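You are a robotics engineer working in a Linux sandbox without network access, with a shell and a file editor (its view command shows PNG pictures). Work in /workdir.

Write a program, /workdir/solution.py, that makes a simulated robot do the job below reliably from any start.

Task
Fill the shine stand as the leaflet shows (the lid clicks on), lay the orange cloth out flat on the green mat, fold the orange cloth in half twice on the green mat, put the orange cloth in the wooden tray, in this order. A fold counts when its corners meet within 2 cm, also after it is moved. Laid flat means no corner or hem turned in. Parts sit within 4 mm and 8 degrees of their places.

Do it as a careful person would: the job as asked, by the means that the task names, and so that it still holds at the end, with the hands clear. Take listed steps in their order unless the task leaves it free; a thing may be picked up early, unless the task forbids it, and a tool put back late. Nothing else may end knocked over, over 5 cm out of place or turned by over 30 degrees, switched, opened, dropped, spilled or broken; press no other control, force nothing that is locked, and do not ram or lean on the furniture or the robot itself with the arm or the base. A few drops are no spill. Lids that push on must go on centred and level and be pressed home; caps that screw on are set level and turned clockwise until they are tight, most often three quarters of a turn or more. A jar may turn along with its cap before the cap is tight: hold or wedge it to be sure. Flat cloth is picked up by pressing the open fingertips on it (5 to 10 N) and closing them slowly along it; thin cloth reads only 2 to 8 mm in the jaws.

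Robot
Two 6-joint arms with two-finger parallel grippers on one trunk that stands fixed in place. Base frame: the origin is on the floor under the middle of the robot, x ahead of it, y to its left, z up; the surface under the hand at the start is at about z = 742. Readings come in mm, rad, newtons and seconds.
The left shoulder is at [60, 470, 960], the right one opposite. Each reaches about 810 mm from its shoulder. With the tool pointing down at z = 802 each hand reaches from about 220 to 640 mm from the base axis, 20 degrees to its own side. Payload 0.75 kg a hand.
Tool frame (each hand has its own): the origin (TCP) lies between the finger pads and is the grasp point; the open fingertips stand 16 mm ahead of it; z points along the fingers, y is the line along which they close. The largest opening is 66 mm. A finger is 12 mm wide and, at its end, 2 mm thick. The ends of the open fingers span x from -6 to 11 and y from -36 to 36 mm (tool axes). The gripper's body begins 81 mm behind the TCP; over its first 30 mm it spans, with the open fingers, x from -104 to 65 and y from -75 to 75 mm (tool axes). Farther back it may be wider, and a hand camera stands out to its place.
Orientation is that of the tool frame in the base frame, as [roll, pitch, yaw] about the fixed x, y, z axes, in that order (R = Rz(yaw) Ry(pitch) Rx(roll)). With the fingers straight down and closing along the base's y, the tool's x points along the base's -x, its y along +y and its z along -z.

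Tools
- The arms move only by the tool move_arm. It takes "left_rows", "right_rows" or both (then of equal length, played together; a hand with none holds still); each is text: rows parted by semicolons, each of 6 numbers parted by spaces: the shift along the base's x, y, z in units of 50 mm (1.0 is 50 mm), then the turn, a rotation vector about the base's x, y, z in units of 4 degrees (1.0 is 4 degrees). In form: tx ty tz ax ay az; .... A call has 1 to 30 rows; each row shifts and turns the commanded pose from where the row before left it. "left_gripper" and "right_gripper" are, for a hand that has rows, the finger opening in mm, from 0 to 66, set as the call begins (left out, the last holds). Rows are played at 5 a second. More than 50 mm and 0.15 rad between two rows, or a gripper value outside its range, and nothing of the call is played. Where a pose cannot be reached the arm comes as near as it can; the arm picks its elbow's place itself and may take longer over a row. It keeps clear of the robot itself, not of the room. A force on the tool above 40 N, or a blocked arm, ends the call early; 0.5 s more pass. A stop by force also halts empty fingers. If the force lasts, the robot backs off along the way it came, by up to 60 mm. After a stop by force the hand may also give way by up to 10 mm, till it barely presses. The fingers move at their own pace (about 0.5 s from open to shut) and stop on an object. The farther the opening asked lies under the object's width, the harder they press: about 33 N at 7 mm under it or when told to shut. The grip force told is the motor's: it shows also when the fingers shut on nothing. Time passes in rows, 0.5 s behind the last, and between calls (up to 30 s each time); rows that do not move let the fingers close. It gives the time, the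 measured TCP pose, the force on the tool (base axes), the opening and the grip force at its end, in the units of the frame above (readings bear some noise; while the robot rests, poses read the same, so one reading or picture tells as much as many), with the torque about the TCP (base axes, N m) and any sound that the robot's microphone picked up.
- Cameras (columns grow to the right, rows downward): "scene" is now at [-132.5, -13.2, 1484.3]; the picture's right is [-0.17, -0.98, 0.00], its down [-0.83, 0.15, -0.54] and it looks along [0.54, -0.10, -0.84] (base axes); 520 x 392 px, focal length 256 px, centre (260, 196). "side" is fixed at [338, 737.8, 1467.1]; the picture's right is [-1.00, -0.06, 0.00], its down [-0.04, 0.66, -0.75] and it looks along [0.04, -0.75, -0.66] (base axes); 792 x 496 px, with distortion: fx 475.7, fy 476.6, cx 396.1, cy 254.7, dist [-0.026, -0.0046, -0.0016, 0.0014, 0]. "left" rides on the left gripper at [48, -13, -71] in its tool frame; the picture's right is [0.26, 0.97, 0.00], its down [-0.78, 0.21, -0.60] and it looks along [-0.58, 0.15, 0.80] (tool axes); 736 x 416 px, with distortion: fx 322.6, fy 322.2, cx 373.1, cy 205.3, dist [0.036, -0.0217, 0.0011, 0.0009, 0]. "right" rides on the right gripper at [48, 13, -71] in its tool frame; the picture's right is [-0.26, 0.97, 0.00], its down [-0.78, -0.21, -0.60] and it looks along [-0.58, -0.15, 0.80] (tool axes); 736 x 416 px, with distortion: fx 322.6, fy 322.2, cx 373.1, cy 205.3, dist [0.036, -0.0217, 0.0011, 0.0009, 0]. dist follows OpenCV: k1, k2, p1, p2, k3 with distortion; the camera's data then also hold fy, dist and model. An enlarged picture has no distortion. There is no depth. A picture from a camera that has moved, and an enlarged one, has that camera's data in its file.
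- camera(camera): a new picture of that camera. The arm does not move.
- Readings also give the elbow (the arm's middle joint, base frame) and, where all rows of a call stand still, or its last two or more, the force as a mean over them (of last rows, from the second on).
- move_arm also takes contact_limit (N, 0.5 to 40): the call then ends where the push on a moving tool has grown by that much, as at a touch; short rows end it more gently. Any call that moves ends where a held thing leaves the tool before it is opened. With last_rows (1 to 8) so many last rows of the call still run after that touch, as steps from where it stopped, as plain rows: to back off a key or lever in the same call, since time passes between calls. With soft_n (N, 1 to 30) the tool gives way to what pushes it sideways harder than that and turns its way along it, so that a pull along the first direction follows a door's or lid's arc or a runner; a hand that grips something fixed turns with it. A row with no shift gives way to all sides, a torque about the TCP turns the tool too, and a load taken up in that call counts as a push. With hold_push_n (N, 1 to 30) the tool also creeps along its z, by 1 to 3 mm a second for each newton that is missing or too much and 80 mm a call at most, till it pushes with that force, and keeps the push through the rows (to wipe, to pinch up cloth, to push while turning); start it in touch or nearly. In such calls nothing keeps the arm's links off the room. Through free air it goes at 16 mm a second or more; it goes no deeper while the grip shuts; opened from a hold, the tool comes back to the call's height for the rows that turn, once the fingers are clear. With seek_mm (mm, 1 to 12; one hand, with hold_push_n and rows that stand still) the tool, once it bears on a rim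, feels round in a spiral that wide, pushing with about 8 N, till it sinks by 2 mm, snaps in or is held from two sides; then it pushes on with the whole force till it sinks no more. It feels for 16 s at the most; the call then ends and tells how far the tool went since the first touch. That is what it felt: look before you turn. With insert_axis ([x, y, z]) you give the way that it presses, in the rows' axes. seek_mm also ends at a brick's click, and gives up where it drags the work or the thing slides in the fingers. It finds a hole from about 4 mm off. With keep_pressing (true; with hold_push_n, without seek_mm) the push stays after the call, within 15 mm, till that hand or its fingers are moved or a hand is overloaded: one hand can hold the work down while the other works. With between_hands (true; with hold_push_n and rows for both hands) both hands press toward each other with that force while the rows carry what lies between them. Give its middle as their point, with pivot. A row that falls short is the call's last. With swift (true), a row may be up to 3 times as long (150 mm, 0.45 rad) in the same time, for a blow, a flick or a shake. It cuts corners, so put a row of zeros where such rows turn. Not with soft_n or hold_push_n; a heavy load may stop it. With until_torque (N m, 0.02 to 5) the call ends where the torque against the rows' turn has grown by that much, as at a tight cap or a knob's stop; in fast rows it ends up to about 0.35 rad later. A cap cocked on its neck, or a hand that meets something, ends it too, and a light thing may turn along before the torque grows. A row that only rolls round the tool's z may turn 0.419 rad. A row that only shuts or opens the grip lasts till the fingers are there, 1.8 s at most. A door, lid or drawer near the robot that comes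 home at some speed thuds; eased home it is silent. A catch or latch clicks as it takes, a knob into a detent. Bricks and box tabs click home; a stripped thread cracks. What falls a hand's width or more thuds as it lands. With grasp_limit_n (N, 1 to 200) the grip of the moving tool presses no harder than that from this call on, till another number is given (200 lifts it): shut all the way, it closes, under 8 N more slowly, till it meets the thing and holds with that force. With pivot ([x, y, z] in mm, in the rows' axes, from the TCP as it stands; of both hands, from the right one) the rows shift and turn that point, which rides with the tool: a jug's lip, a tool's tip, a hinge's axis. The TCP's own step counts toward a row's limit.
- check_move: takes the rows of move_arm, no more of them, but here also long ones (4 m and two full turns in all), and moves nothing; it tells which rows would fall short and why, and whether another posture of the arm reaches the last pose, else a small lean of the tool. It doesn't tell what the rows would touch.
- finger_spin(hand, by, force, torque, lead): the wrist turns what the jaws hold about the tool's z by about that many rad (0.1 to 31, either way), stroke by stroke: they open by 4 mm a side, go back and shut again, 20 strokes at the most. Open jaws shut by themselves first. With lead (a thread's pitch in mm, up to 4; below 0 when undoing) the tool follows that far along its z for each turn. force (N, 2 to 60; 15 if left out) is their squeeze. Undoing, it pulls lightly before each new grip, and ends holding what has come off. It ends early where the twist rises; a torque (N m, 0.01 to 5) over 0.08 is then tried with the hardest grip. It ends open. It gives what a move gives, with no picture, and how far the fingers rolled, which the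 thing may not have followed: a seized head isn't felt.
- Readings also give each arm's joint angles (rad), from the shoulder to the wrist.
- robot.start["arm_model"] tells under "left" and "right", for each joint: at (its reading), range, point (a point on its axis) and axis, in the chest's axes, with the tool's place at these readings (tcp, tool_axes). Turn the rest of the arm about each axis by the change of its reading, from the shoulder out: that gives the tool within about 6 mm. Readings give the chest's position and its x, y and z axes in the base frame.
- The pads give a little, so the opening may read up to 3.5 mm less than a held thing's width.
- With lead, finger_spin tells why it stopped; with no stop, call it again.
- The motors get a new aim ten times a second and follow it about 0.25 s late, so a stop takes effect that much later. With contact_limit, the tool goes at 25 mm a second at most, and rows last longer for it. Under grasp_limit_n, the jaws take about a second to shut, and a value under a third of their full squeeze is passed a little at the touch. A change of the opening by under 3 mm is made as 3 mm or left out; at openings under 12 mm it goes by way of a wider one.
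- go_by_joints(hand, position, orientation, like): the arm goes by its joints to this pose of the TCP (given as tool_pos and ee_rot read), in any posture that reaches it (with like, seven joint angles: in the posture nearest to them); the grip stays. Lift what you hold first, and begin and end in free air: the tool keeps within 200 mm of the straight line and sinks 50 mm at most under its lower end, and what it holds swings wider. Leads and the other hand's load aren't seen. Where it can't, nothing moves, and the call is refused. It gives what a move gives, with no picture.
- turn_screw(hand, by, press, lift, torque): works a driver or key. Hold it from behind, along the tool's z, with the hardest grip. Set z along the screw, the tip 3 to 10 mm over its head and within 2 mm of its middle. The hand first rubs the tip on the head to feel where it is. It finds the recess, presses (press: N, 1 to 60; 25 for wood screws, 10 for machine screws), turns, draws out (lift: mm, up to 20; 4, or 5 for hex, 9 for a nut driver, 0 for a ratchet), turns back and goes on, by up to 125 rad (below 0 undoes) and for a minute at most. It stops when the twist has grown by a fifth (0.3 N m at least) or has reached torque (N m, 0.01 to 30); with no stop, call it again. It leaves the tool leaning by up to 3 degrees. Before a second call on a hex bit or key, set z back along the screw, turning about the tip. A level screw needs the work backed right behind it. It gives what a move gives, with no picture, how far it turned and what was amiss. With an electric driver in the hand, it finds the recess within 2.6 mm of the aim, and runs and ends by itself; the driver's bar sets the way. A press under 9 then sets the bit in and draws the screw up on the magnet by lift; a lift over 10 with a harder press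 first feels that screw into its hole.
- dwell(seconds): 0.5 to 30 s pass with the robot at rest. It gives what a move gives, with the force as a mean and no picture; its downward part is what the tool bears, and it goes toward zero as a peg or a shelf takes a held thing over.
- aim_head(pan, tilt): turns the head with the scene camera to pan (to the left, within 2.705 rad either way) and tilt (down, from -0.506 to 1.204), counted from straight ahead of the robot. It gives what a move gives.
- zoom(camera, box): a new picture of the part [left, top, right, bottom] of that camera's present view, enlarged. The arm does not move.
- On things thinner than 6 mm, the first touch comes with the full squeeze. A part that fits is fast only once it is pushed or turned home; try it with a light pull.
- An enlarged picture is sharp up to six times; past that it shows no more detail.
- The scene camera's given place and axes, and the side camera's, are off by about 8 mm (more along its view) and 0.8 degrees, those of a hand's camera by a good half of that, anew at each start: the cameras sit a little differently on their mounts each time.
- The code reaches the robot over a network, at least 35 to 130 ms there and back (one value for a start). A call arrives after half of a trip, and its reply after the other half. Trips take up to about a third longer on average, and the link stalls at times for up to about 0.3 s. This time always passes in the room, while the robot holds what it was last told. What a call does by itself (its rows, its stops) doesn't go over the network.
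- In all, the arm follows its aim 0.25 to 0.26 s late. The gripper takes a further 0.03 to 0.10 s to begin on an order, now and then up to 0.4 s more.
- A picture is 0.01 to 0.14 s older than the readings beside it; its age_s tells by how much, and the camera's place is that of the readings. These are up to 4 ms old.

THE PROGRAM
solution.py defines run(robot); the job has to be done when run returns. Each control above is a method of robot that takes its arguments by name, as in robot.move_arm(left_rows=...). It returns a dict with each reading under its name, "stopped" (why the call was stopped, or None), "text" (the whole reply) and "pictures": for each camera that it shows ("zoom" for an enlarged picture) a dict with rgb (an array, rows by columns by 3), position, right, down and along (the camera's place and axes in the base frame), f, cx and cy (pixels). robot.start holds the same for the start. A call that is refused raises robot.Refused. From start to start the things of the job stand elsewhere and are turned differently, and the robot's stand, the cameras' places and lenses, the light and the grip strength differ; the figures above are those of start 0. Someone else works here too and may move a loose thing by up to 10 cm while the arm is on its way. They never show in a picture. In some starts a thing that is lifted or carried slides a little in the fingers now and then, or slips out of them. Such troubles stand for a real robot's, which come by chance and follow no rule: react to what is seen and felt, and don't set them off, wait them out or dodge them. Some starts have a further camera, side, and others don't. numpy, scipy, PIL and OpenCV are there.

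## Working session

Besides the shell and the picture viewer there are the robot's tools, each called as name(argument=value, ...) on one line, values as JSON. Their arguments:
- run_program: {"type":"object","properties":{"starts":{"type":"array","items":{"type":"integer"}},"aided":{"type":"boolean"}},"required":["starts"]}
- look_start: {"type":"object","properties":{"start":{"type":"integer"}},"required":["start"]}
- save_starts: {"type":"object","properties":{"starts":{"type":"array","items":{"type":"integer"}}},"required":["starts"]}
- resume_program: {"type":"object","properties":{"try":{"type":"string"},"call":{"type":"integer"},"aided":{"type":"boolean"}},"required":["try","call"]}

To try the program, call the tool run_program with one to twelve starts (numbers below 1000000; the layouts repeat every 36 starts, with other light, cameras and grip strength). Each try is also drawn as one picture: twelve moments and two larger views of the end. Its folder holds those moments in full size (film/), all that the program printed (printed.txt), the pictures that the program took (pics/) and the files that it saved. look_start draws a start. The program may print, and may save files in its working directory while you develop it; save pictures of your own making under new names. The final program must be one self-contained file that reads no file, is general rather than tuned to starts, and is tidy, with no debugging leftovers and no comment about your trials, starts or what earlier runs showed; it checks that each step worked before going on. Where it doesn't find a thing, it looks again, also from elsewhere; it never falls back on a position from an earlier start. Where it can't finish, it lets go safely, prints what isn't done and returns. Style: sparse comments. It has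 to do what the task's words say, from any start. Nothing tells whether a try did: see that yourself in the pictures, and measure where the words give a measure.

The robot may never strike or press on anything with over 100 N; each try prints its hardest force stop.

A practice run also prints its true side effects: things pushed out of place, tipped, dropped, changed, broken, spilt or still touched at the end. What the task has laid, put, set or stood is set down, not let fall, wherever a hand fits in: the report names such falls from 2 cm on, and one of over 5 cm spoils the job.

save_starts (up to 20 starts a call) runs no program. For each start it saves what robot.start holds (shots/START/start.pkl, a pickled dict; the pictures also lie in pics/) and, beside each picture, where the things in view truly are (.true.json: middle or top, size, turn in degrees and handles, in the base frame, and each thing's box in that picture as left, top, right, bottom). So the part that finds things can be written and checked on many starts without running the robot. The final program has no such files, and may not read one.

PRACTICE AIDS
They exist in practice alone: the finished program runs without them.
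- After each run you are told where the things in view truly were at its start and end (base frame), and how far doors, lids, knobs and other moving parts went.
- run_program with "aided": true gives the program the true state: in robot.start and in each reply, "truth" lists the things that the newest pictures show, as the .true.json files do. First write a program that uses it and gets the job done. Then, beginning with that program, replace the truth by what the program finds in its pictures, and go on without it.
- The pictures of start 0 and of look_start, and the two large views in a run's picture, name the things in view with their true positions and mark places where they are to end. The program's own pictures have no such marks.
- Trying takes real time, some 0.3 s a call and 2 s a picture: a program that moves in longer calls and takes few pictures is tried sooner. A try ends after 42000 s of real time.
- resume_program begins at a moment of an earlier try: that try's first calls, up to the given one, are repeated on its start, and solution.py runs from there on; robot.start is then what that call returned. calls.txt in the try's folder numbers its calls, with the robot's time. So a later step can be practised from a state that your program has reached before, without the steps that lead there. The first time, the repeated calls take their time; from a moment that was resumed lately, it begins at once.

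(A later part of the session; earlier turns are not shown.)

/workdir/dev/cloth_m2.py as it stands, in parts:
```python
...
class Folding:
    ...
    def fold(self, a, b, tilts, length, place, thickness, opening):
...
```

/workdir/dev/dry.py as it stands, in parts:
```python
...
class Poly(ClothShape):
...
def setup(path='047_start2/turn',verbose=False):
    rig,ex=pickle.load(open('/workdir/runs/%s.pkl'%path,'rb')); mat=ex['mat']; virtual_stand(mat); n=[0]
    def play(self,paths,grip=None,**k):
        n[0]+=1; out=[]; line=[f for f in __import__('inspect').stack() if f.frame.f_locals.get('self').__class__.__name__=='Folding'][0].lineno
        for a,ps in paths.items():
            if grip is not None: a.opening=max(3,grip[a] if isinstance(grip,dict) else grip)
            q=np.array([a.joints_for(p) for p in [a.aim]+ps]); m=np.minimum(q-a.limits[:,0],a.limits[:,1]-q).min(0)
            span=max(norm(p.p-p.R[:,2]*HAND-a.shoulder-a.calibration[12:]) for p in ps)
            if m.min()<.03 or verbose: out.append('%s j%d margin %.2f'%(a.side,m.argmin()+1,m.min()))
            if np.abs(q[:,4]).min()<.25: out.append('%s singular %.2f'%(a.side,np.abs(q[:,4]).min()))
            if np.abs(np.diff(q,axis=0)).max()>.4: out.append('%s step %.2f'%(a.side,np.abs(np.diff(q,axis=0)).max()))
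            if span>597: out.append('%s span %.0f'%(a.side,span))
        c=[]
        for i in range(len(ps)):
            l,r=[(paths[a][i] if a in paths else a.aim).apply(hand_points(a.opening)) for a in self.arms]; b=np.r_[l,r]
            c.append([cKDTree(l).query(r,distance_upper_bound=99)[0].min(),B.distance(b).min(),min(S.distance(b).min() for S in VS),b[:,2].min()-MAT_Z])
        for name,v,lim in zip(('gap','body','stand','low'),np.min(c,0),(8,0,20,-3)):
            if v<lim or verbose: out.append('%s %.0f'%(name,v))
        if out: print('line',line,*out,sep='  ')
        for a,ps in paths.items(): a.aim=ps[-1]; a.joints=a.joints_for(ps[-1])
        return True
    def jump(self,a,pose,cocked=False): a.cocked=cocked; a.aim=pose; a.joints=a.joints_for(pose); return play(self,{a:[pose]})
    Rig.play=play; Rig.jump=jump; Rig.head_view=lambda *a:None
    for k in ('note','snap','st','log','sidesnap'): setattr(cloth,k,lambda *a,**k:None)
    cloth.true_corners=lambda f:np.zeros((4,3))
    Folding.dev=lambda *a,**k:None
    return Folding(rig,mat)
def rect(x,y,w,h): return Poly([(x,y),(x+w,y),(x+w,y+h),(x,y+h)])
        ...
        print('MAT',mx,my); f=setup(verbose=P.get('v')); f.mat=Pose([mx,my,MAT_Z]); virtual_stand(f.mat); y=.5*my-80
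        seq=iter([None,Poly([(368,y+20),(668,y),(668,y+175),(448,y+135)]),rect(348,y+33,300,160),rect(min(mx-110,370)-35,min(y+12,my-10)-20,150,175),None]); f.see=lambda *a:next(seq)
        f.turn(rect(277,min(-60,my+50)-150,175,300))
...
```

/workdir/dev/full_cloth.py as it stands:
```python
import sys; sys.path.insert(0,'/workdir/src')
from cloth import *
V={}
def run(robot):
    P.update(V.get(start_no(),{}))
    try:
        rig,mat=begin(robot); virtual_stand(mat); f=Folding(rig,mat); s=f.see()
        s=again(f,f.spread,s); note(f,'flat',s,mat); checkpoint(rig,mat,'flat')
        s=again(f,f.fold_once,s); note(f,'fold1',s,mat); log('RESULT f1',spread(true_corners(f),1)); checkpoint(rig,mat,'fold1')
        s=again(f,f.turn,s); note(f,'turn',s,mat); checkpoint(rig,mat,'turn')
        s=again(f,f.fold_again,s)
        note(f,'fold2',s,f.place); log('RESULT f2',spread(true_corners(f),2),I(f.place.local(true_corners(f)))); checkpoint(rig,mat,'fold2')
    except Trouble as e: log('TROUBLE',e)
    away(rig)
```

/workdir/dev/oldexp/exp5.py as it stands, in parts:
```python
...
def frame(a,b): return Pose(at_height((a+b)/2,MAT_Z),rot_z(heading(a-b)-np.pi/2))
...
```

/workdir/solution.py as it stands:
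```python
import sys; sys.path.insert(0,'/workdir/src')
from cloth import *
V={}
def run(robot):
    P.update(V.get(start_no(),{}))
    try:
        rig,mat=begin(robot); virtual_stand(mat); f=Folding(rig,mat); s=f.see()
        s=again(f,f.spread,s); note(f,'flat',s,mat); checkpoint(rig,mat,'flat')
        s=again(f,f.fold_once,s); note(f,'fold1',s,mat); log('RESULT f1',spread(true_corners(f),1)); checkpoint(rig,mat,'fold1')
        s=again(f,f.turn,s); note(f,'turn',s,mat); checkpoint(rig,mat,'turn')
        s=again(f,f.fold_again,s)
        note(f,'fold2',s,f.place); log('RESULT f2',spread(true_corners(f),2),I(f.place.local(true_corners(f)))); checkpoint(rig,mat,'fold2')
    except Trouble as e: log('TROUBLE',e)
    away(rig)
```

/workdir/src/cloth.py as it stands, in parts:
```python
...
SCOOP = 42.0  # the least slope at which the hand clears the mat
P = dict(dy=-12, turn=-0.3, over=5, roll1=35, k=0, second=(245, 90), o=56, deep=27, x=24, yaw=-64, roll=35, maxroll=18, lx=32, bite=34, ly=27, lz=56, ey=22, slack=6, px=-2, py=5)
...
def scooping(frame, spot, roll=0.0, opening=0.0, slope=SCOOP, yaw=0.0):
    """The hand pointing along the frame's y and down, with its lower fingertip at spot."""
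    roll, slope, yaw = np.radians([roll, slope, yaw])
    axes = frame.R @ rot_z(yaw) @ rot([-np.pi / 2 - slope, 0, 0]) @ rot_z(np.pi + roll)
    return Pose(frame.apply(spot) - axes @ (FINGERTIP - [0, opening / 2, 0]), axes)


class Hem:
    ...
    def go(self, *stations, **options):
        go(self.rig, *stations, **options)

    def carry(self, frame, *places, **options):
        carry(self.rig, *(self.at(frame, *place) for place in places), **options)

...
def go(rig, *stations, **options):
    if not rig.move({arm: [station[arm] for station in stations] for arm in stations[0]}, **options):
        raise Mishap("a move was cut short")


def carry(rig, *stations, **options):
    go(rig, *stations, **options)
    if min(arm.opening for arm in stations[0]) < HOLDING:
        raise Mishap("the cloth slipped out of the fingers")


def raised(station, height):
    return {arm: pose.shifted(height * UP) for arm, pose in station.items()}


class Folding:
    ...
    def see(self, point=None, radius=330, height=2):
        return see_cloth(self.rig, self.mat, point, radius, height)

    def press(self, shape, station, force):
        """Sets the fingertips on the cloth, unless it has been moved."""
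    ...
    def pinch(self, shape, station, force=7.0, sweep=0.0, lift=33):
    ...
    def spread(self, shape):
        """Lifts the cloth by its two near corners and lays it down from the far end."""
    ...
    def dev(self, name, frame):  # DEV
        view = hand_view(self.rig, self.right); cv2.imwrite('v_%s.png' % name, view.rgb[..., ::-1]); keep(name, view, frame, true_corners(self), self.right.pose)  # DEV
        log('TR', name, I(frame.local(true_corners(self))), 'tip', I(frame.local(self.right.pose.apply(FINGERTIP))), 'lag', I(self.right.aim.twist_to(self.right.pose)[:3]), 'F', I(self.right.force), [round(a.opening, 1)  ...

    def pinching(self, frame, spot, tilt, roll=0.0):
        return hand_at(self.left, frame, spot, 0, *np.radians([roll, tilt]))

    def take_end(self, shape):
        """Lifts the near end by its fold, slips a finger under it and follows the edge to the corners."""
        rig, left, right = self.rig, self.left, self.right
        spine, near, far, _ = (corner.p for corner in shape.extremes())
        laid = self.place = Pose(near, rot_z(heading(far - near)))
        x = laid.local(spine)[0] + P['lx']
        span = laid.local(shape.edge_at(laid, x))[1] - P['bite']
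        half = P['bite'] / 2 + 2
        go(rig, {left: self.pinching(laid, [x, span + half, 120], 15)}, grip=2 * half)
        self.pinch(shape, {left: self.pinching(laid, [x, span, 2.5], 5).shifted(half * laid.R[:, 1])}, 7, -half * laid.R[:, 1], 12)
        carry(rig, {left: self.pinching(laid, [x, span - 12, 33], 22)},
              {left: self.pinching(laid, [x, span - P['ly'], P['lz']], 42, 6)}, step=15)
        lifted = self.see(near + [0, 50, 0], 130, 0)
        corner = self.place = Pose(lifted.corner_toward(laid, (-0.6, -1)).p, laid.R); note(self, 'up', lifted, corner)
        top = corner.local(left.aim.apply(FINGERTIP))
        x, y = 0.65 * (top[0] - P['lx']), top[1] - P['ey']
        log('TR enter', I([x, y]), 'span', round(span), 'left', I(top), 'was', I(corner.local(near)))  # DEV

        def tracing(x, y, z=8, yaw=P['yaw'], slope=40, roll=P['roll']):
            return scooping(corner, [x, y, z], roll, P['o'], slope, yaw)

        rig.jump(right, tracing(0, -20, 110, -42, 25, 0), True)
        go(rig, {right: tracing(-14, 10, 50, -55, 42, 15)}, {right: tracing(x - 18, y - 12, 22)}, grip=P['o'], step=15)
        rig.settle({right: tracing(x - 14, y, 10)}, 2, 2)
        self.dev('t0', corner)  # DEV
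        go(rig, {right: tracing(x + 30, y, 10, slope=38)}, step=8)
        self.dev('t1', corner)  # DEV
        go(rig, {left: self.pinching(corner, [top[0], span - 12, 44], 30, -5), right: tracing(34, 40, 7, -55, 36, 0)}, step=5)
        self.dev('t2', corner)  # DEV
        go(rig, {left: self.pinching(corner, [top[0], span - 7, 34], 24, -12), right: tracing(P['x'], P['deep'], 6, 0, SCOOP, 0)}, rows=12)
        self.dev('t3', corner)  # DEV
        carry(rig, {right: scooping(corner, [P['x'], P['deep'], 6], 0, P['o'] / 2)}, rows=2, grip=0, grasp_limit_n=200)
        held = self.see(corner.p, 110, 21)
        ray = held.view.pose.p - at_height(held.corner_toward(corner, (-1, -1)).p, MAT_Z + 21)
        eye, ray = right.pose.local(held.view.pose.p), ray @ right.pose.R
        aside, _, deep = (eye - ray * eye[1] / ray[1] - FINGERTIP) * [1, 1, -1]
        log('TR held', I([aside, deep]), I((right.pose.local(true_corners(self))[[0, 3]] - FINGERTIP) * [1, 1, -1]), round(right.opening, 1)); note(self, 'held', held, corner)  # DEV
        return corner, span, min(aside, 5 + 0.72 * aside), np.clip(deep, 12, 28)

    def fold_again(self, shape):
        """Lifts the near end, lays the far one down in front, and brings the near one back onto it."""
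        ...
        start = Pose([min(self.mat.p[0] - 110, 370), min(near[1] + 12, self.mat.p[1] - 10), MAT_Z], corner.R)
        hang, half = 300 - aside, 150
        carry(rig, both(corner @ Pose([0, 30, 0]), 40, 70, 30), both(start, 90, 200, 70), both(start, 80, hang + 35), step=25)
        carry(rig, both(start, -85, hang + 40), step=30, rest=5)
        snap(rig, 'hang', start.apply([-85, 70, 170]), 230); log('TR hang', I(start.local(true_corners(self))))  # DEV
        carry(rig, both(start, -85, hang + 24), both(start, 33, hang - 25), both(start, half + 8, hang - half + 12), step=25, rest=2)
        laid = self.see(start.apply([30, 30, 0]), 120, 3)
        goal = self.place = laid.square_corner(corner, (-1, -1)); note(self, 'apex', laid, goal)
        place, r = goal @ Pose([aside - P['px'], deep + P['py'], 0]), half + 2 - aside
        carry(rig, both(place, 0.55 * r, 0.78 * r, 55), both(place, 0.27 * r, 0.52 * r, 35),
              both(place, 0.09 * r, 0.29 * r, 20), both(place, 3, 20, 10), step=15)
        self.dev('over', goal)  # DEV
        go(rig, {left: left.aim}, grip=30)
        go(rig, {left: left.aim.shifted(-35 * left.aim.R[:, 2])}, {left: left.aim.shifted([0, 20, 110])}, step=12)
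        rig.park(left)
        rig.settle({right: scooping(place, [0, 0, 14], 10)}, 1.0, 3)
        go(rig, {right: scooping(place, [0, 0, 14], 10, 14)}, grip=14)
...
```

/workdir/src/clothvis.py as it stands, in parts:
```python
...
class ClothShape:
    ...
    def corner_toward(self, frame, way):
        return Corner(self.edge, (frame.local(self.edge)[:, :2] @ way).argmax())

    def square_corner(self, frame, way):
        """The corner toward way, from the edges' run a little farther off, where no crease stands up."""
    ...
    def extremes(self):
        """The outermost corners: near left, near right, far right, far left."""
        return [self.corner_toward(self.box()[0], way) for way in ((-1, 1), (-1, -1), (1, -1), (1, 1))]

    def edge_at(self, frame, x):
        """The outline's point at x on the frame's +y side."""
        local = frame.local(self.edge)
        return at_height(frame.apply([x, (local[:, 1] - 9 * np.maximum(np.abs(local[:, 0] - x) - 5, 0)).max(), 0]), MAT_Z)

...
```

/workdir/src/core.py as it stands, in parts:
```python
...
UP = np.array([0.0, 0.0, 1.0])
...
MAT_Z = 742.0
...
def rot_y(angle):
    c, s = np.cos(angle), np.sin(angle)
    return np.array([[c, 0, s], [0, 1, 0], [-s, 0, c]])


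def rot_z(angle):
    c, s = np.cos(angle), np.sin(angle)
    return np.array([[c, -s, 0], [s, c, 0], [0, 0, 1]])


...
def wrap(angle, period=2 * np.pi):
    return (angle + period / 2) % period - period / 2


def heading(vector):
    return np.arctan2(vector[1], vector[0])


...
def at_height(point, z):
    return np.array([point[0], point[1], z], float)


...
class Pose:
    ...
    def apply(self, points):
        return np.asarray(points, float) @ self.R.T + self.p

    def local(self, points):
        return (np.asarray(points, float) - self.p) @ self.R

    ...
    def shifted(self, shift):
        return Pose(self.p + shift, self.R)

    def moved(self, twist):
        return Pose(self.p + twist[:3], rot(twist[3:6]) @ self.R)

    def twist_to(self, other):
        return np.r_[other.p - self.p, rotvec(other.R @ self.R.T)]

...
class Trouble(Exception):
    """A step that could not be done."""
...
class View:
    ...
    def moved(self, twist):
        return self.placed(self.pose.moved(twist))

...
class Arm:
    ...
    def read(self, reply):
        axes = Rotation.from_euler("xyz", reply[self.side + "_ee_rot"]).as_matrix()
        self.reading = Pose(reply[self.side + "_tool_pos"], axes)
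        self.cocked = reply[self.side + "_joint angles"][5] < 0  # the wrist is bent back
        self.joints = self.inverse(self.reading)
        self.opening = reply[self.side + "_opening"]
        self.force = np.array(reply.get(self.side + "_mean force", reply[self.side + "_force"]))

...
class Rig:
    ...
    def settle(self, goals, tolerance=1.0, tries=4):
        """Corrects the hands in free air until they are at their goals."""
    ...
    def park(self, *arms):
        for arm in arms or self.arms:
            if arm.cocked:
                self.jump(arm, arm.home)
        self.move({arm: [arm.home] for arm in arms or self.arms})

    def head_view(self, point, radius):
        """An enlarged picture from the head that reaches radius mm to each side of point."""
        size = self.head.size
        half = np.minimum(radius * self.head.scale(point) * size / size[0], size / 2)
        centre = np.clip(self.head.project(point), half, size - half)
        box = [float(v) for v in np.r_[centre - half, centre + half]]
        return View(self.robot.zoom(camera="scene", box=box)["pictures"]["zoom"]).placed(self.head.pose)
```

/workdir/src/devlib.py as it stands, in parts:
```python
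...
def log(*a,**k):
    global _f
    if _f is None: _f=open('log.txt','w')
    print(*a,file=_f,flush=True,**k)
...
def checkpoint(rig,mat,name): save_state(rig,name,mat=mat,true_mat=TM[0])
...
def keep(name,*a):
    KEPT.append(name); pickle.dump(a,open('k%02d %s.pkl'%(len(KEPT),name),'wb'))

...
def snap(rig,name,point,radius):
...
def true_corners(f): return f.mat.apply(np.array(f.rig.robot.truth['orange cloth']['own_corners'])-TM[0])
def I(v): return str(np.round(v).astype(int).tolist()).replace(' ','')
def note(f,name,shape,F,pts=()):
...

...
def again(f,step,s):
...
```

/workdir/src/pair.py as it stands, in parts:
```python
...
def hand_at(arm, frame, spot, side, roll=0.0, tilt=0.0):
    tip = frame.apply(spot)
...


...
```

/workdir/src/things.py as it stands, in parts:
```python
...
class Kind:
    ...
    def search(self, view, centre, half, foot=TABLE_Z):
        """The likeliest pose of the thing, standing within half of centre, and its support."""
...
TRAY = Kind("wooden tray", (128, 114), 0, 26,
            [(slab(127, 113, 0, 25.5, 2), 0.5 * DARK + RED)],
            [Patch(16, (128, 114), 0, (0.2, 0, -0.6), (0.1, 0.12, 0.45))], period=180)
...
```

View /workdir/tmp/v.png

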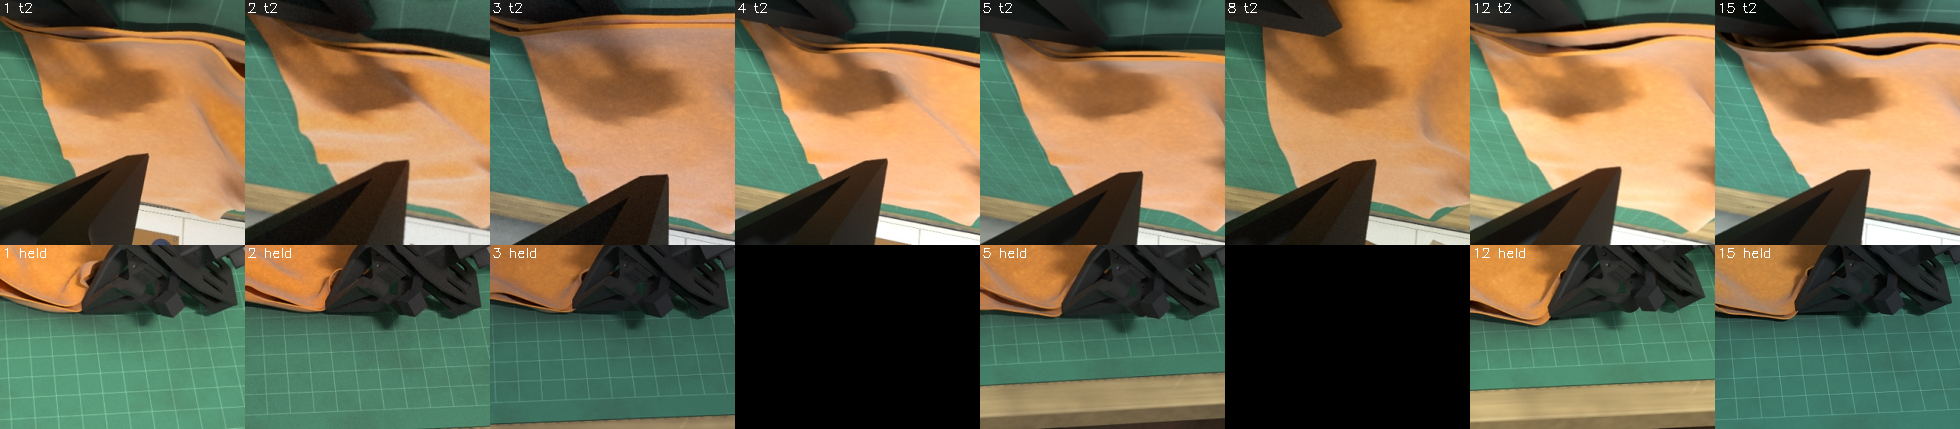

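```bash
cd /workdir && python3 - <<'E'
s=open('src/cloth.py').read()
a=s.index("    def take_end(self")
new='''    def take_end(self, shape):
        """Lifts the near end by its fold, slips a finger under it and follows the edge to the corners."""
        rig, left, right = self.rig, self.left, self.right
        spine, near, far, _ = (corner.p for corner in shape.extremes())
        laid = self.place = Pose(near, rot_z(heading(far - near)))
        x = laid.local(spine)[0] + P['lx']
        y = laid.local(shape.edge_at(laid, x))[1] - P['bite']
        half, span = P['bite'] / 2 + 2, P['span']
        go(rig, {left: self.pinching(laid, [x, y + half, 120], 15)}, grip=2 * half)
        self.pinch(shape, {left: self.pinching(laid, [x, y, 2.5], 5).shifted(half * laid.R[:, 1])}, 7, -half * laid.R[:, 1], 12)
        carry(rig, {left: self.pinching(laid, [x, y - 8, 33], 22)}, {left: self.pinching(laid, [x, y - 20, 56], 42, 6)}, step=15)
        for _ in range(3):
            lifted = self.see(near + [0, 50, 0], 130, 0)
            corner = self.place = Pose(lifted.corner_toward(laid, (-0.6, -1)).p, laid.R); note(self, 'up', lifted, corner)
            top = corner.local(left.aim.apply(FINGERTIP))
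            log('TR enter left', I(top), 'was', I(corner.local(near)), round(left.opening, 1))  # DEV
            if top[1] > span - 30:
                break
            carry(rig, {left: self.pinching(corner, [top[0], span - 19, 56], 42, 6)}, step=10)
        x, y = 0.65 * (top[0] - P['lx']), top[1] - 20

        def tracing(x, y, z=8, yaw=P['yaw'], slope=40, roll=P['roll']):
            return scooping(corner, [x, y, z], roll, P['o'], slope, yaw)

        g = P['g']
        if g:
            go(rig, {right: tracing(0, -10, 110, -64, 60, 0)})
        else:
            rig.jump(right, tracing(0, -20, 110, -42, 25, 0), True)
        go(rig, {right: tracing(-14, 10, 50, -60, 42, 15)}, {right: tracing(x - 18, y - 12, 22)}, grip=P['o'], step=15)
        rig.settle({right: tracing(x - 14, y, 10)}, 2, 2)
        go(rig, {right: tracing(x + 30, y, 10, slope=38)}, step=8)
        self.dev('t1', corner)  # DEV
        if g:
            last = (P['x2'], P['y2'], 6)
            go(rig, {left: self.pinching(corner, [top[0], span - 7, 40], 27, -8), right: tracing(*last, g, 38, 0)}, step=5)
        else:
            last = (P['x'], P['deep'], 6)
            go(rig, {left: self.pinching(corner, [top[0], span - 7, 44], 30, -5), right: tracing(38, 30, 7, -55, 36, 0)}, step=5)
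            self.dev('t2', corner)  # DEV
            go(rig, {left: self.pinching(corner, [top[0], span - 5, 34], 24, -12), right: tracing(*last, 0, 40, 0)}, rows=12)
        self.dev('t3', corner)  # DEV
        carry(rig, {right: scooping(corner, last, 0, P['o'] / 2, 40, g)}, rows=2, grip=0, grasp_limit_n=200)
        held = self.see(corner.p, 110, 21)
        ray = held.view.pose.p - at_height(held.corner_toward(corner, (-1, -1)).p, MAT_Z + 21)
        eye, ray = right.pose.local(held.view.pose.p), ray @ right.pose.R
        aside, _, deep = (eye - ray * eye[1] / ray[1] - FINGERTIP) * [1, 1, -1]
        true = (right.pose.local(true_corners(self))[[0, 3]] - FINGERTIP) * [1, 1, -1]  # DEV
        log('TR held', I([aside, deep]), I(true), round(right.opening, 1)); note(self, 'held', held, corner); self.dev('shut', corner)  # DEV
        if g: return corner, span, np.clip(true[0, 0], -15, 15), np.clip(true[0, 2], 15, 45)  # DEV
        return corner, span, min(aside, 5 + 0.72 * aside), np.clip(deep, 12, 30)

    def fold_again(self, shape):
        """Lifts the near end, lays the far one down in front, and brings the near one back onto it."""
        rig, left, right = self.rig, self.left, self.right
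        corner, span, aside, deep = self.take_end(shape)
        g = P['g']
        inside = rot_z(np.radians(g)) @ [aside, deep, 0]

        def both(frame, x, z):
            upright = np.interp(z, [15, 140], [0, 1])
            ahead = (P['lx'] - inside[0]) * rot_y(upright * np.pi / 2)[:, 0]
            spot = ahead + [x - 8 * upright * bool(g), span - inside[1] - P['slack'], z + 8 * upright * bool(g)]
            if g:
                low, high = scooping(frame, [x, 0, z], 0, 0, SCOOP, g), scooping(frame, [x, 0, z], 90, 0, -g, 0)
                axes = rot(upright * low.twist_to(high)[3:]) @ low.R
                pose = Pose(frame.apply([x, 0, z]) - axes @ FINGERTIP, axes)
            else:
                pose = scooping(frame, [x, 0, z], 10 + 8 * upright, 0, SCOOP - 31 * upright)
            return {left: self.pinching(frame, spot, np.interp(z, [70, 250], [18, 72]), np.interp(z, [90, 280], [-20, 35])), right: pose}

        start = Pose([370, min(corner.p[1] + 20, self.mat.p[1] - 25), MAT_Z], corner.R)
        hang, half = 300 - inside[0], 150
        carry(rig, both(corner @ Pose([0, 27, 0]), 45, 70), both(start, 90, 200), both(start, 80, hang + 35), step=25)
        carry(rig, both(start, -85, hang + 40), step=30, rest=5)
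        keep('hang', snap(rig, 'hang', start.apply([-85, 70, 170]), 200), right.pose, true_corners(self), start); log('TR hang', I(start.local(true_corners(self))))  # DEV
        carry(rig, both(start, -85, hang + 24), both(start, 33, hang - 25), both(start, half + 8, hang - half + 12), step=25, rest=2)
        laid = self.see(start.apply([30, 30, 0]), 120, 3)
        goal = self.place = laid.square_corner(corner, (-1, -1)); note(self, 'apex', laid, goal)
        place, r = goal @ Pose(inside + [-P['px'], P['py'], 0]), half + 2 - inside[0]
        carry(rig, both(place, 0.55 * r, 0.78 * r), both(place, 0.27 * r, 0.52 * r),
              both(place, 0.09 * r, 0.29 * r), both(place, 3, 20), step=15)
        go(rig, {left: left.aim}, grip=30)
        go(rig, {left: left.aim.shifted(-35 * left.aim.R[:, 2])}, {left: left.aim.shifted([-20, 20, 110])}, step=12)
        rig.park(left)
        rig.settle({right: scooping(place, [0, 0, 14], 5, 0, SCOOP, g)}, 1.0, 3)
        back = rot_z(np.radians(g))[:, 1]
        go(rig, {right: scooping(place, [0, 0, 14], 5, 14, SCOOP, g)}, grip=14)
        go(rig, {right: scooping(place, 16 * UP - (deep + 12) * back, 5, 14, SCOOP + 8 * bool(g), g)}, step=6)
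        go(rig, {right: right.aim.shifted(90 * UP)})
        rig.park()
        return self.see(goal.apply([75, 85, 0]), 170, 6)
'''
s=s[:a]+new
import re
s=re.sub(r"P = dict\(.*\)\n","P = dict(dy=-12, turn=-0.3, over=5, roll1=35, k=0, second=(245, 90), o=56, deep=25, x=25, yaw=-64, roll=35, lx=32, bite=34, span=152, slack=4, px=-2, py=3, g=0, x2=33, y2=23)\n",s,count=1)
open('src/cloth.py','w').write(s)
s=open('dev/dry.py').read()
s=s.replace("Poly([(368,y+20),(668,y),(668,y+175),(448,y+135)]),rect(348,y+33,300,160),rect(min(mx-110,370)-35,min(y+12,my-10)-20,150,175)","Poly([(373,y-8),(668,y),(668,y+175),(448,y+135)]),rect(352,y+4,300,160),rect(370,min(y+12,my-25)-25,150,175)")
s=s.replace("'log','sidesnap')","'log','sidesnap','keep')").replace("lambda f:np.zeros((4,3))","lambda f:f.right.pose.apply(np.tile([3,0,-18.],(4,1)))")
open('dev/dry.py','w').write(s)
E
python3 dev/dry.py "mx=[445,545],my=[-100,-150,-200]"; echo; python3 dev/dry.py "mx=[445,545],my=[-100,-150,-200],g=-52"
```

```text
MAT 445 -100
MAT 445 -150
line  193  stand 19
line  211  stand 19
line  212  stand 19
line  213  stand 19
line  214  stand 19
line  221  stand 19
MAT 445 -200
line  88  stand 15
line  89  stand 15
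line  94  stand 17
line  193  stand 4
line  211  stand 4
line  212  stand 4
line  213  stand 4
line  214  stand 4
line  221  stand 1
line  223  stand 14
MAT 545 -100
MAT 545 -150
MAT 545 -200

MAT 445 -100
line  212  right step 5.72
line  256  right j4 margin -0.05  right singular 0.09  right step 6.02
line  263  right j4 margin -0.00  right singular 0.11  right step 5.89
line  272  right singular 0.11  right step 0.75
line  273  right singular 0.11  right step 5.11
MAT 445 -150
line  193  stand 19
line  209  stand 19
line  212  right j6 margin -0.01  right singular 0.23  right step 5.63  stand 19
line  213  stand 19
line  214  stand 19
line  218  stand 20
line  256  right j4 margin 0.02  right singular 0.14  right step 6.00
line  263  right j4 margin -0.06  right singular 0.19  right step 6.18
line  268  right j4 margin -0.01
line  272  right singular 0.05  right step 0.49
line  273  right singular 0.05  right step 3.74
MAT 445 -200
line  88  stand 15
line  89  stand 15
line  94  stand 17
line  193  stand 4
line  209  stand 4
line  212  right j6 margin -0.05  right singular 0.19  right step 5.51  stand 4
line  213  stand 4
line  214  stand 4
line  218  stand 2
line  256  right j4 margin -0.08  right singular 0.18  right step 6.13
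line  263  right step 0.47
line  268  right j4 margin -0.02
line  270  right j4 margin -0.02
line  271  right j4 margin -0.02
line  272  right j4 margin 0.01  right singular 0.09
line  273  right singular 0.09  right step 1.77
MAT 545 -100
line  212  right step 5.72
line  256  right j4 margin -0.05  right singular 0.09  right step 6.02
line  263  right j4 margin -0.00  right singular 0.11  right step 5.89
line  272  right singular 0.11  right step 0.75
line  273  right singular 0.11  right step 5.11
MAT 545 -150
line  212  right j6 margin -0.01  right singular 0.23  right step 5.63
line  256  right j4 margin 0.02  right singular 0.14  right step 6.00
line  263  right j4 margin -0.06  right singular 0.19  right step 6.18
line  268  right j4 margin -0.01
line  272  right singular 0.05  right step 0.49
line  273  right singular 0.05  right step 3.74
MAT 545 -200
line  212  right j6 margin -0.05  right singular 0.19  right step 5.51
line  256  right j4 margin -0.08  right singular 0.18  right step 6.13
line  263  right step 0.47
line  268  right j4 margin -0.02
line  270  right j4 margin -0.02
line  271  right j4 margin -0.02
line  272  right j4 margin 0.01  right singular 0.09
line  273  right singular 0.09  right step 1.77
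```

```bash
cd /workdir && grep -n "TRAY" -A6 src/things.py | head -40; python3 - <<'E'
s=open('src/cloth.py').read()
s=s.replace('''        g = P['g']
        if g:
            go(rig, {right: tracing(0, -10, 110, -64, 60, 0)})
        else:
            rig.jump(right, tracing(0, -20, 110, -42, 25, 0), True)
''','''        rig.jump(right, tracing(0, -20, 110, -42, 25, 0), True)
''')
a=s.index("        if g:\n            last"); b=s.index("        self.dev('t3'")
s=s[:a]+'''        last = (P['x'], P['deep'], 6)
        go(rig, {left: self.pinching(corner, [top[0], span - 7, 44], 30, -5), right: tracing(38, 30, 7, -55, 36, 0)}, step=5)
        self.dev('t2', corner)  # DEV
        go(rig, {left: self.pinching(corner, [top[0], span - 5, 34], 24, -12), right: tracing(*last, 0, 40, 0)}, rows=12)
'''+s[b:]
s=s.replace("P['o'] / 2, 40, g)","P['o'] / 2, 40)").replace("        if g: return corner, span, np.clip(true[0, 0], -15, 15), np.clip(true[0, 2], 15, 45)  # DEV\n","").replace("; self.dev('shut', corner)","")
s=s.replace("        g = P['g']\n        inside = rot_z(np.radians(g)) @ [aside, deep, 0]\n","")
a=s.index("            spot = ahead +"); b=s.index("        start = Pose([370")
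s=s[:a]+'''            spot = ahead + [x, span - deep - P['slack'], z]
            return {left: self.pinching(frame, spot, np.interp(z, [70, 250], [18, 72]), np.interp(z, [90, 280], [-20, 35])),
                    right: scooping(frame, [x, 0, z], 10 + 8 * upright, 0, SCOOP - 31 * upright)}

'''+s[b:]
s=s.replace("inside[0]","aside").replace("inside + [-P['px'], P['py'], 0]","[aside - P['px'], deep + P['py'], 0]")
a=s.index("        rig.settle({right: scooping(place")
s=s[:a]+'''        rig.settle({right: scooping(place, [0, 0, 14], 5)}, 1.0, 3)
        go(rig, {right: scooping(place, [0, 0, 14], 5, 14)}, grip=14)
        go(rig, {right: scooping(place, [0, -deep - 16, 16], 5, 14)}, step=6)
        go(rig, {right: right.aim.shifted(90 * UP)})
        rig.park()
        return self.see(goal.apply([75, 85, 0]), 170, 6)

    def find_tray(self):
        for radius in (260, 420):
            middle = self.mat.apply([0, -350, 0])
            pose, support = TRAY.search(self.rig.head_view(middle, radius), middle, (radius, radius))
            log('tray', round(support, 2), pose and self.mat.local(pose.p))  # DEV
            if support > TRAY.enough:
                return Pose(at_height(pose.p, MAT_Z), rot_z(wrap(pose.yaw, np.pi)))
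        raise Trouble("the wooden tray was not found")

    def face_tray(self, shape):
        """Slides the folded cloth round under the open fingers till its last fold faces the tray."""
        rig, right = self.rig, self.right
        tray, start = self.find_tray(), shape.box()[0]
        goal = tray @ Pose([0, 285, 0], rot_z(-np.pi / 2))

        def on(part):
            return {right: hand_at(right, start.moved(part * start.twist_to(goal)), [10, 0, 5], 1)}

        go(rig, raised(on(0), 120), grip=60)
        self.press(shape, on(0), 7)
        go(rig, *map(on, np.linspace(0, 1, 21)[1:]), push=-7 * UP, rest=1)
        go(rig, raised(on(1), 20), raised(on(1), 120), step=20)
        rig.park()
        return self.see(goal.p, 170, 6)

    def stow(self, shape):
        """Draws the folded cloth into the tray by the middle of its last fold."""
        rig, right = self.rig, self.right
        tray, box = self.find_tray(), shape.box()[0]
        spine = Pose(shape.edge_at(box @ Pose(np.zeros(3), rot_z(np.pi)), 0), box.R)
        half = P['bite3'] / 2 + 2

        def at(frame, y, z, tilt=0.0):
            return {right: hand_at(right, frame, [0, y, z], 0, 0, np.radians(tilt))}

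        go(rig, at(spine, half - 4, 120), grip=2 * half)
        self.pinch(shape, at(spine, half - 4, 3, -6), 7, half * spine.R[:, 1], 12)
        snap(rig, 's0', box.p, 150); log('TR s0', spread(true_corners(self), 2), I(spine.local(true_corners(self))), round(right.opening, 1))  # DEV
        carry(rig, at(spine, 0, 42, -15), at(tray, 150, 44, -15), at(tray, 80, 44, -15), at(tray, 0, 34, -15), step=12)
        snap(rig, 's1', tray.apply([0, 80, 0]), 150); log('TR s1', spread(true_corners(self), 2), I(tray.local(true_corners(self))))  # DEV
        carry(rig, at(tray, -52, 20, -12), at(tray, -60, 9, -12), step=8)
        go(rig, at(tray, -72, 13, -12), grip=30)
        go(rig, at(tray, -72, 50, -5), at(tray, -60, 130), step=15)
        rig.park()
        snap(rig, 'tray', tray.p, 170); log('RESULT stow', spread(true_corners(self), 2), I(tray.local(true_corners(self))))  # DEV
'''
s=s.replace("g=0, x2=33, y2=23","bite3=36")
open('src/cloth.py','w').write(s)
s=open('dev/full_cloth.py').read()
s=s.replace("    except Trouble","""        s=again(f,f.face_tray,s); note(f,'face',s,mat); log('RESULT face',spread(true_corners(f),2)); checkpoint(rig,mat,'face')
        again(f,f.stow,s)
    except Trouble""")
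open('dev/full_cloth.py','w').write(s)
s=open('dev/dry.py').read()
s=s.replace("150,175),None])","150,175),None,None])")+"        f.find_tray=lambda:f.mat@Pose([-30,-350,0]); f.face_tray(rect(370,min(y+12,my-25)-25,155,178)); f.stow(rect(mx-30-89,my-65-77,178,155))\n"
open('dev/dry.py','w').write(s)
E
python3 dev/dry.py "mx=[445,545],my=[-100,-150]"; cp dev/full_cloth.py solution.py
```

```text
172:TRAY = Kind("wooden tray", (128, 114), 0, 26,
173-            [(slab(127, 113, 0, 25.5, 2), 0.5 * DARK + RED)],
174-            [Patch(16, (128, 114), 0, (0.2, 0, -0.6), (0.1, 0.12, 0.45))], period=180)
175-
176-
177-def find_plate(view, centre, half):
178-    """The blue plate of the next job, as a pose and half sides; None if it is not in view."""
MAT 445 -100
MAT 445 -150
line  193  stand 19
line  207  stand 19
line  208  stand 19
line  209  stand 19
line  210  stand 19
line  213  stand 19
MAT 545 -100
MAT 545 -150
```

run_program(starts=[1,2,3,4,5,8,12,15], aided=true)

```text
start 1: the program ran to its end; ended at 196 s after 123 calls; force stops 0; side effects: none; picture: runs/066_start1/film.png
truly, at the start (base frame, mm): small wax tin middle [241.0, 160.0, 754.0], turned 138.0 degrees; white lotion bottle middle [260.0, 334.0, 775.0], turned 57.0 degrees; red shine brush middle [347.0, 161.0, 756.0], turned 128.0 degrees; dauber middle [355.0, 330.0, 797.0], turned -90.0 degrees; blue tin lid middle [252.0, 263.0, 745.0], turned 96.0 degrees; orange cloth middle [457.0, -59.0, 753.0], its own corners [[545.0, 43.0, 744.0], [607.0, -102.0, 743.0], [417.0, -199.0, 743.0], [280.0, 29.0, 743.0]], 52% lying open; green mat top [445.0, -100.0, 742.0], turned -90.0 degrees; wooden tray top [415.0, -450.0, 745.0], turned -90.0 degrees; cork filler middle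 [410.0, 450.0, 762.0], turned 0.0 degrees; steel shank middle [305.0, 450.0, 762.0], turned 0.0 degrees; dark heel lift middle [410.0, 541.0, 763.0], turned -90.0 degrees; steel toe plate middle [516.0, 538.0, 761.0], turned -90.0 degrees; pale heel lift middle [305.0, 541.0, 763.0], turned -90.0 degrees; pale heel lift middle [410.0, 636.0, 763.0], turned -90.0 degrees; ribbed top piece middle [515.0, 636.0, 763.0], turned -90.0 degrees; dark heel lift middle [305.0, 636.0, 763.0], turned -90.0 degrees
truly, at the end (base frame, mm): small wax tin middle [241.0, 160.0, 754.0], turned 138.0 degrees; white lotion bottle middle [260.0, 334.0, 775.0], turned 57.0 degrees; red shine brush middle [347.0, 161.0, 756.0], turned 128.0 degrees; dauber middle [355.0, 330.0, 797.0], turned -90.0 degrees; blue tin lid middle [252.0, 263.0, 745.0], turned 96.0 degrees; orange cloth middle [414.0, -450.0, 750.0], its own corners [[326.0, -368.0, 747.0], [326.0, -376.0, 746.0], [335.0, -373.0, 746.0], [345.0, -393.0, 751.0]], 25% lying open; green mat top [445.0, -100.0, 742.0], turned -90.0 degrees; wooden tray top [415.0, -450.0, 745.0], turned -90.0 degrees

start 2: the program ran to its end; ended at 201 s after 128 calls; force stops 0; side effects: none; picture: runs/066_start2/film.png
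truly, at the start (base frame, mm): small wax tin middle [346.0, 220.0, 754.0], turned -91.0 degrees; white lotion bottle middle [277.0, 337.0, 775.0], turned 16.0 degrees; red shine brush middle [412.0, 205.0, 755.0], turned -93.0 degrees; dauber middle [405.0, 330.0, 797.0], turned -90.0 degrees; blue tin lid middle [487.0, 374.0, 745.0], turned 3.0 degrees; orange cloth middle [465.0, -57.0, 753.0], its own corners [[538.0, 55.0, 744.0], [622.0, -76.0, 743.0], [438.0, -206.0, 743.0], [276.0, 5.0, 743.0]], 52% lying open; green mat top [495.0, -100.0, 742.0], turned -90.0 degrees; wooden tray top [465.0, -450.0, 745.0], turned -90.0 degrees; steel shank middle [355.0, 450.0, 762.0], turned 0.0 degrees; cork filler middle [460.0, 450.0, 762.0], turned 0.0 degrees
truly, at the end (base frame, mm): small wax tin middle [346.0, 220.0, 754.0], turned -91.0 degrees; white lotion bottle middle [277.0, 337.0, 775.0], turned 16.0 degrees; red shine brush middle [412.0, 205.0, 755.0], turned -93.0 degrees; dauber middle [405.0, 330.0, 797.0], turned -90.0 degrees; blue tin lid middle [487.0, 374.0, 745.0], turned 3.0 degrees; orange cloth middle [460.0, -448.0, 751.0], its own corners [[372.0, -366.0, 749.0], [386.0, -371.0, 748.0], [376.0, -370.0, 747.0], [384.0, -390.0, 751.0]], 26% lying open; green mat top [495.0, -100.0, 742.0], turned -90.0 degrees; wooden tray top [465.0, -450.0, 745.0], turned -90.0 degrees

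start 3: the program ran to its end; ended at 208 s after 124 calls; force stops 0; side effects: none; picture: runs/066_start3/film.png
truly, at the start (base frame, mm): small wax tin middle [305.0, 183.0, 754.0], turned 148.0 degrees; white lotion bottle middle [502.0, 366.0, 775.0], turned 154.0 degrees; red shine brush middle [406.0, 233.0, 755.0], turned -81.0 degrees; dauber middle [405.0, 330.0, 797.0], turned -90.0 degrees; blue tin lid middle [332.0, 305.0, 745.0], turned -2.0 degrees; orange cloth middle [461.0, -102.0, 753.0], its own corners [[550.0, -2.0, 744.0], [613.0, -147.0, 743.0], [410.0, -242.0, 743.0], [287.0, -8.0, 743.0]], 52% lying open; green mat top [495.0, -100.0, 742.0], turned -90.0 degrees; wooden tray top [465.0, -450.0, 745.0], turned -90.0 degrees; steel shank middle [355.0, 450.0, 762.0], turned 0.0 degrees; cork filler middle [460.0, 450.0, 762.0], turned 0.0 degrees; pale heel lift middle [355.0, 541.0, 763.0], turned -90.0 degrees; dark heel lift middle [460.0, 541.0, 763.0], turned -90.0 degrees
truly, at the end (base frame, mm): small wax tin middle [305.0, 183.0, 754.0], turned 148.0 degrees; white lotion bottle middle [502.0, 366.0, 775.0], turned 154.0 degrees; red shine brush middle [406.0, 233.0, 755.0], turned -81.0 degrees; dauber middle [405.0, 330.0, 797.0], turned -90.0 degrees; blue tin lid middle [332.0, 305.0, 745.0], turned -2.0 degrees; orange cloth middle [476.0, -453.0, 751.0], its own corners [[401.0, -369.0, 748.0], [409.0, -367.0, 748.0], [398.0, -368.0, 746.0], [408.0, -381.0, 751.0]], 27% lying open; green mat top [495.0, -100.0, 742.0], turned -90.0 degrees; wooden tray top [465.0, -450.0, 745.0], turned -90.0 degrees

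start 4: the program ran to its end; ended at 214 s after 130 calls; force stops 0; side effects: none; picture: runs/066_start4/film.png
truly, at the start (base frame, mm): small wax tin middle [480.0, 358.0, 754.0], turned 55.0 degrees; white lotion bottle middle [297.0, 305.0, 775.0], turned -129.0 degrees; red shine brush middle [370.0, 193.0, 755.0], turned 87.0 degrees; dauber middle [405.0, 330.0, 797.0], turned -90.0 degrees; blue tin lid middle [298.0, 380.0, 745.0], turned 7.0 degrees; orange cloth middle [519.0, -73.0, 753.0], its own corners [[587.0, 42.0, 745.0], [676.0, -89.0, 743.0], [500.0, -219.0, 743.0], [331.0, -14.0, 743.0]], 52% lying open; green mat top [495.0, -100.0, 742.0], turned -90.0 degrees; wooden tray top [465.0, -450.0, 745.0], turned -90.0 degrees; cork filler middle [460.0, 450.0, 762.0], turned 0.0 degrees; steel shank middle [355.0, 450.0, 762.0], turned 0.0 degrees; dark heel lift middle [460.0, 541.0, 763.0], turned -90.0 degrees; pale heel lift middle [355.0, 541.0, 763.0], turned -90.0 degrees; steel toe plate middle [566.0, 538.0, 761.0], turned -90.0 degrees
truly, at the end (base frame, mm): small wax tin middle [480.0, 358.0, 754.0], turned 55.0 degrees; white lotion bottle middle [297.0, 305.0, 775.0], turned -129.0 degrees; red shine brush middle [370.0, 193.0, 755.0], turned 87.0 degrees; dauber middle [405.0, 330.0, 797.0], turned -90.0 degrees; blue tin lid middle [298.0, 380.0, 745.0], turned 7.0 degrees; orange cloth middle [467.0, -450.0, 749.0], its own corners [[397.0, -364.0, 749.0], [388.0, -361.0, 748.0], [386.0, -364.0, 746.0], [400.0, -387.0, 751.0]], 29% lying open; green mat top [495.0, -100.0, 742.0], turned -90.0 degrees; wooden tray top [465.0, -450.0, 745.0], turned -90.0 degrees

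start 5: the program ran to its end; ended at 205 s after 125 calls; force stops 0; side effects: none; picture: runs/066_start5/film.png
truly, at the start (base frame, mm): small wax tin middle [346.0, 110.0, 754.0], turned 154.0 degrees; white lotion bottle middle [350.0, 237.0, 775.0], turned -147.0 degrees; red shine brush middle [446.0, 107.0, 756.0], turned 115.0 degrees; dauber middle [455.0, 280.0, 797.0], turned -90.0 degrees; blue tin lid middle [590.0, 302.0, 745.0], turned -35.0 degrees; orange cloth middle [527.0, -128.0, 753.0], its own corners [[588.0, -11.0, 744.0], [685.0, -136.0, 743.0], [512.0, -275.0, 743.0], [336.0, -83.0, 743.0]], 51% lying open; green mat top [545.0, -150.0, 742.0], turned -90.0 degrees; wooden tray top [515.0, -500.0, 745.0], turned -90.0 degrees; steel shank middle [405.0, 400.0, 762.0], turned 0.0 degrees; cork filler middle [510.0, 400.0, 762.0], turned 0.0 degrees; pale heel lift middle [405.0, 491.0, 763.0], turned -90.0 degrees
truly, at the end (base frame, mm): small wax tin middle [346.0, 110.0, 754.0], turned 154.0 degrees; white lotion bottle middle [350.0, 237.0, 775.0], turned -147.0 degrees; red shine brush middle [446.0, 107.0, 756.0], turned 115.0 degrees; dauber middle [455.0, 280.0, 797.0], turned -90.0 degrees; blue tin lid middle [590.0, 302.0, 745.0], turned -35.0 degrees; orange cloth middle [519.0, -494.0, 749.0], its own corners [[440.0, -408.0, 746.0], [467.0, -411.0, 747.0], [433.0, -418.0, 748.0], [427.0, -430.0, 747.0]], 29% lying open; green mat top [545.0, -150.0, 742.0], turned -90.0 degrees; wooden tray top [515.0, -500.0, 745.0], turned -90.0 degrees

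start 8: the program ran to its end; ended at 208 s after 126 calls; force stops 0; side effects: none; picture: runs/066_start8/film.png
truly, at the start (base frame, mm): small wax tin middle [295.0, 96.0, 754.0], turned 152.0 degrees; white lotion bottle middle [288.0, 283.0, 775.0], turned -95.0 degrees; red shine brush middle [386.0, 135.0, 755.0], turned 112.0 degrees; dauber middle [405.0, 230.0, 797.0], turned -90.0 degrees; blue tin lid middle [295.0, 210.0, 745.0], turned -87.0 degrees; orange cloth middle [543.0, -167.0, 753.0], its own corners [[643.0, -81.0, 744.0], [688.0, -232.0, 743.0], [471.0, -297.0, 743.0], [381.0, -54.0, 743.0]], 52% lying open; green mat top [495.0, -200.0, 742.0], turned -90.0 degrees; wooden tray top [465.0, -550.0, 745.0], turned -90.0 degrees; steel shank middle [355.0, 350.0, 762.0], turned 0.0 degrees; cork filler middle [460.0, 350.0, 762.0], turned 0.0 degrees; pale heel lift middle [355.0, 441.0, 763.0], turned -90.0 degrees
truly, at the end (base frame, mm): small wax tin middle [295.0, 96.0, 754.0], turned 152.0 degrees; white lotion bottle middle [288.0, 283.0, 775.0], turned -95.0 degrees; red shine brush middle [386.0, 135.0, 755.0], turned 112.0 degrees; dauber middle [405.0, 230.0, 797.0], turned -90.0 degrees; blue tin lid middle [295.0, 210.0, 745.0], turned -87.0 degrees; orange cloth middle [464.0, -555.0, 751.0], its own corners [[356.0, -481.0, 746.0], [400.0, -471.0, 746.0], [380.0, -502.0, 746.0], [383.0, -483.0, 748.0]], 27% lying open; green mat top [495.0, -200.0, 742.0], turned -90.0 degrees; wooden tray top [465.0, -550.0, 745.0], turned -90.0 degrees

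start 12: the program ran to its end; ended at 217 s after 131 calls; force stops 0; side effects: none; picture: runs/066_start12/film.png
truly, at the start (base frame, mm): small wax tin middle [349.0, 92.0, 754.0], turned -71.0 degrees; white lotion bottle middle [372.0, 274.0, 775.0], turned 178.0 degrees; red shine brush middle [445.0, 120.0, 755.0], turned -109.0 degrees; dauber middle [455.0, 230.0, 797.0], turned -90.0 degrees; blue tin lid middle [451.0, 293.0, 745.0], turned 69.0 degrees; orange cloth middle [505.0, -187.0, 753.0], its own corners [[593.0, -87.0, 744.0], [657.0, -232.0, 743.0], [455.0, -328.0, 743.0], [330.0, -96.0, 743.0]], 52% lying open; green mat top [545.0, -200.0, 742.0], turned -90.0 degrees; wooden tray top [515.0, -550.0, 745.0], turned -90.0 degrees; wooden tray middle [515.0, -550.0, 753.0], turned -90.0 degrees; steel shank middle [405.0, 350.0, 762.0], turned 0.0 degrees
truly, at the end (base frame, mm): small wax tin middle [349.0, 92.0, 754.0], turned -71.0 degrees; white lotion bottle middle [372.0, 274.0, 775.0], turned 178.0 degrees; red shine brush middle [445.0, 120.0, 755.0], turned -109.0 degrees; dauber middle [455.0, 230.0, 797.0], turned -90.0 degrees; blue tin lid middle [451.0, 293.0, 745.0], turned 69.0 degrees; orange cloth middle [510.0, -557.0, 749.0], its own corners [[417.0, -487.0, 748.0], [423.0, -483.0, 746.0], [421.0, -494.0, 746.0], [436.0, -489.0, 751.0]], 27% lying open; green mat top [545.0, -200.0, 742.0], turned -90.0 degrees; wooden tray top [515.0, -550.0, 745.0], turned -90.0 degrees

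start 15: the program ran to its end; ended at 204 s after 131 calls; force stops 0; side effects: none; picture: runs/066_start15/film.png
truly, at the start (base frame, mm): small wax tin middle [305.0, 127.0, 754.0], turned -74.0 degrees; white lotion bottle middle [270.0, 372.0, 775.0], turned -58.0 degrees; red shine brush middle [381.0, 187.0, 755.0], turned 92.0 degrees; dauber middle [405.0, 280.0, 797.0], turned -90.0 degrees; blue tin lid middle [257.0, 281.0, 745.0], turned 35.0 degrees; orange cloth middle [462.0, -176.0, 753.0], its own corners [[552.0, -78.0, 743.0], [613.0, -224.0, 743.0], [409.0, -318.0, 743.0], [289.0, -78.0, 743.0]], 53% lying open; green mat top [495.0, -150.0, 742.0], turned -90.0 degrees; wooden tray top [465.0, -500.0, 745.0], turned -90.0 degrees; steel shank middle [355.0, 400.0, 762.0], turned 0.0 degrees; cork filler middle [460.0, 400.0, 762.0], turned 0.0 degrees; pale heel lift middle [355.0, 491.0, 763.0], turned -90.0 degrees; dark heel lift middle [460.0, 491.0, 763.0], turned -90.0 degrees; steel toe plate middle [566.0, 488.0, 761.0], turned -90.0 degrees
truly, at the end (base frame, mm): small wax tin middle [305.0, 127.0, 754.0], turned -74.0 degrees; white lotion bottle middle [270.0, 372.0, 775.0], turned -58.0 degrees; red shine brush middle [381.0, 187.0, 755.0], turned 92.0 degrees; dauber middle [405.0, 280.0, 797.0], turned -90.0 degrees; blue tin lid middle [257.0, 281.0, 745.0], turned 35.0 degrees; orange cloth middle [468.0, -504.0, 749.0], its own corners [[397.0, -421.0, 749.0], [387.0, -417.0, 748.0], [385.0, -420.0, 746.0], [398.0, -443.0, 751.0]], 29% lying open; green mat top [495.0, -150.0, 742.0], turned -90.0 degrees; wooden tray top [465.0, -500.0, 745.0], turned -90.0 degrees
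```

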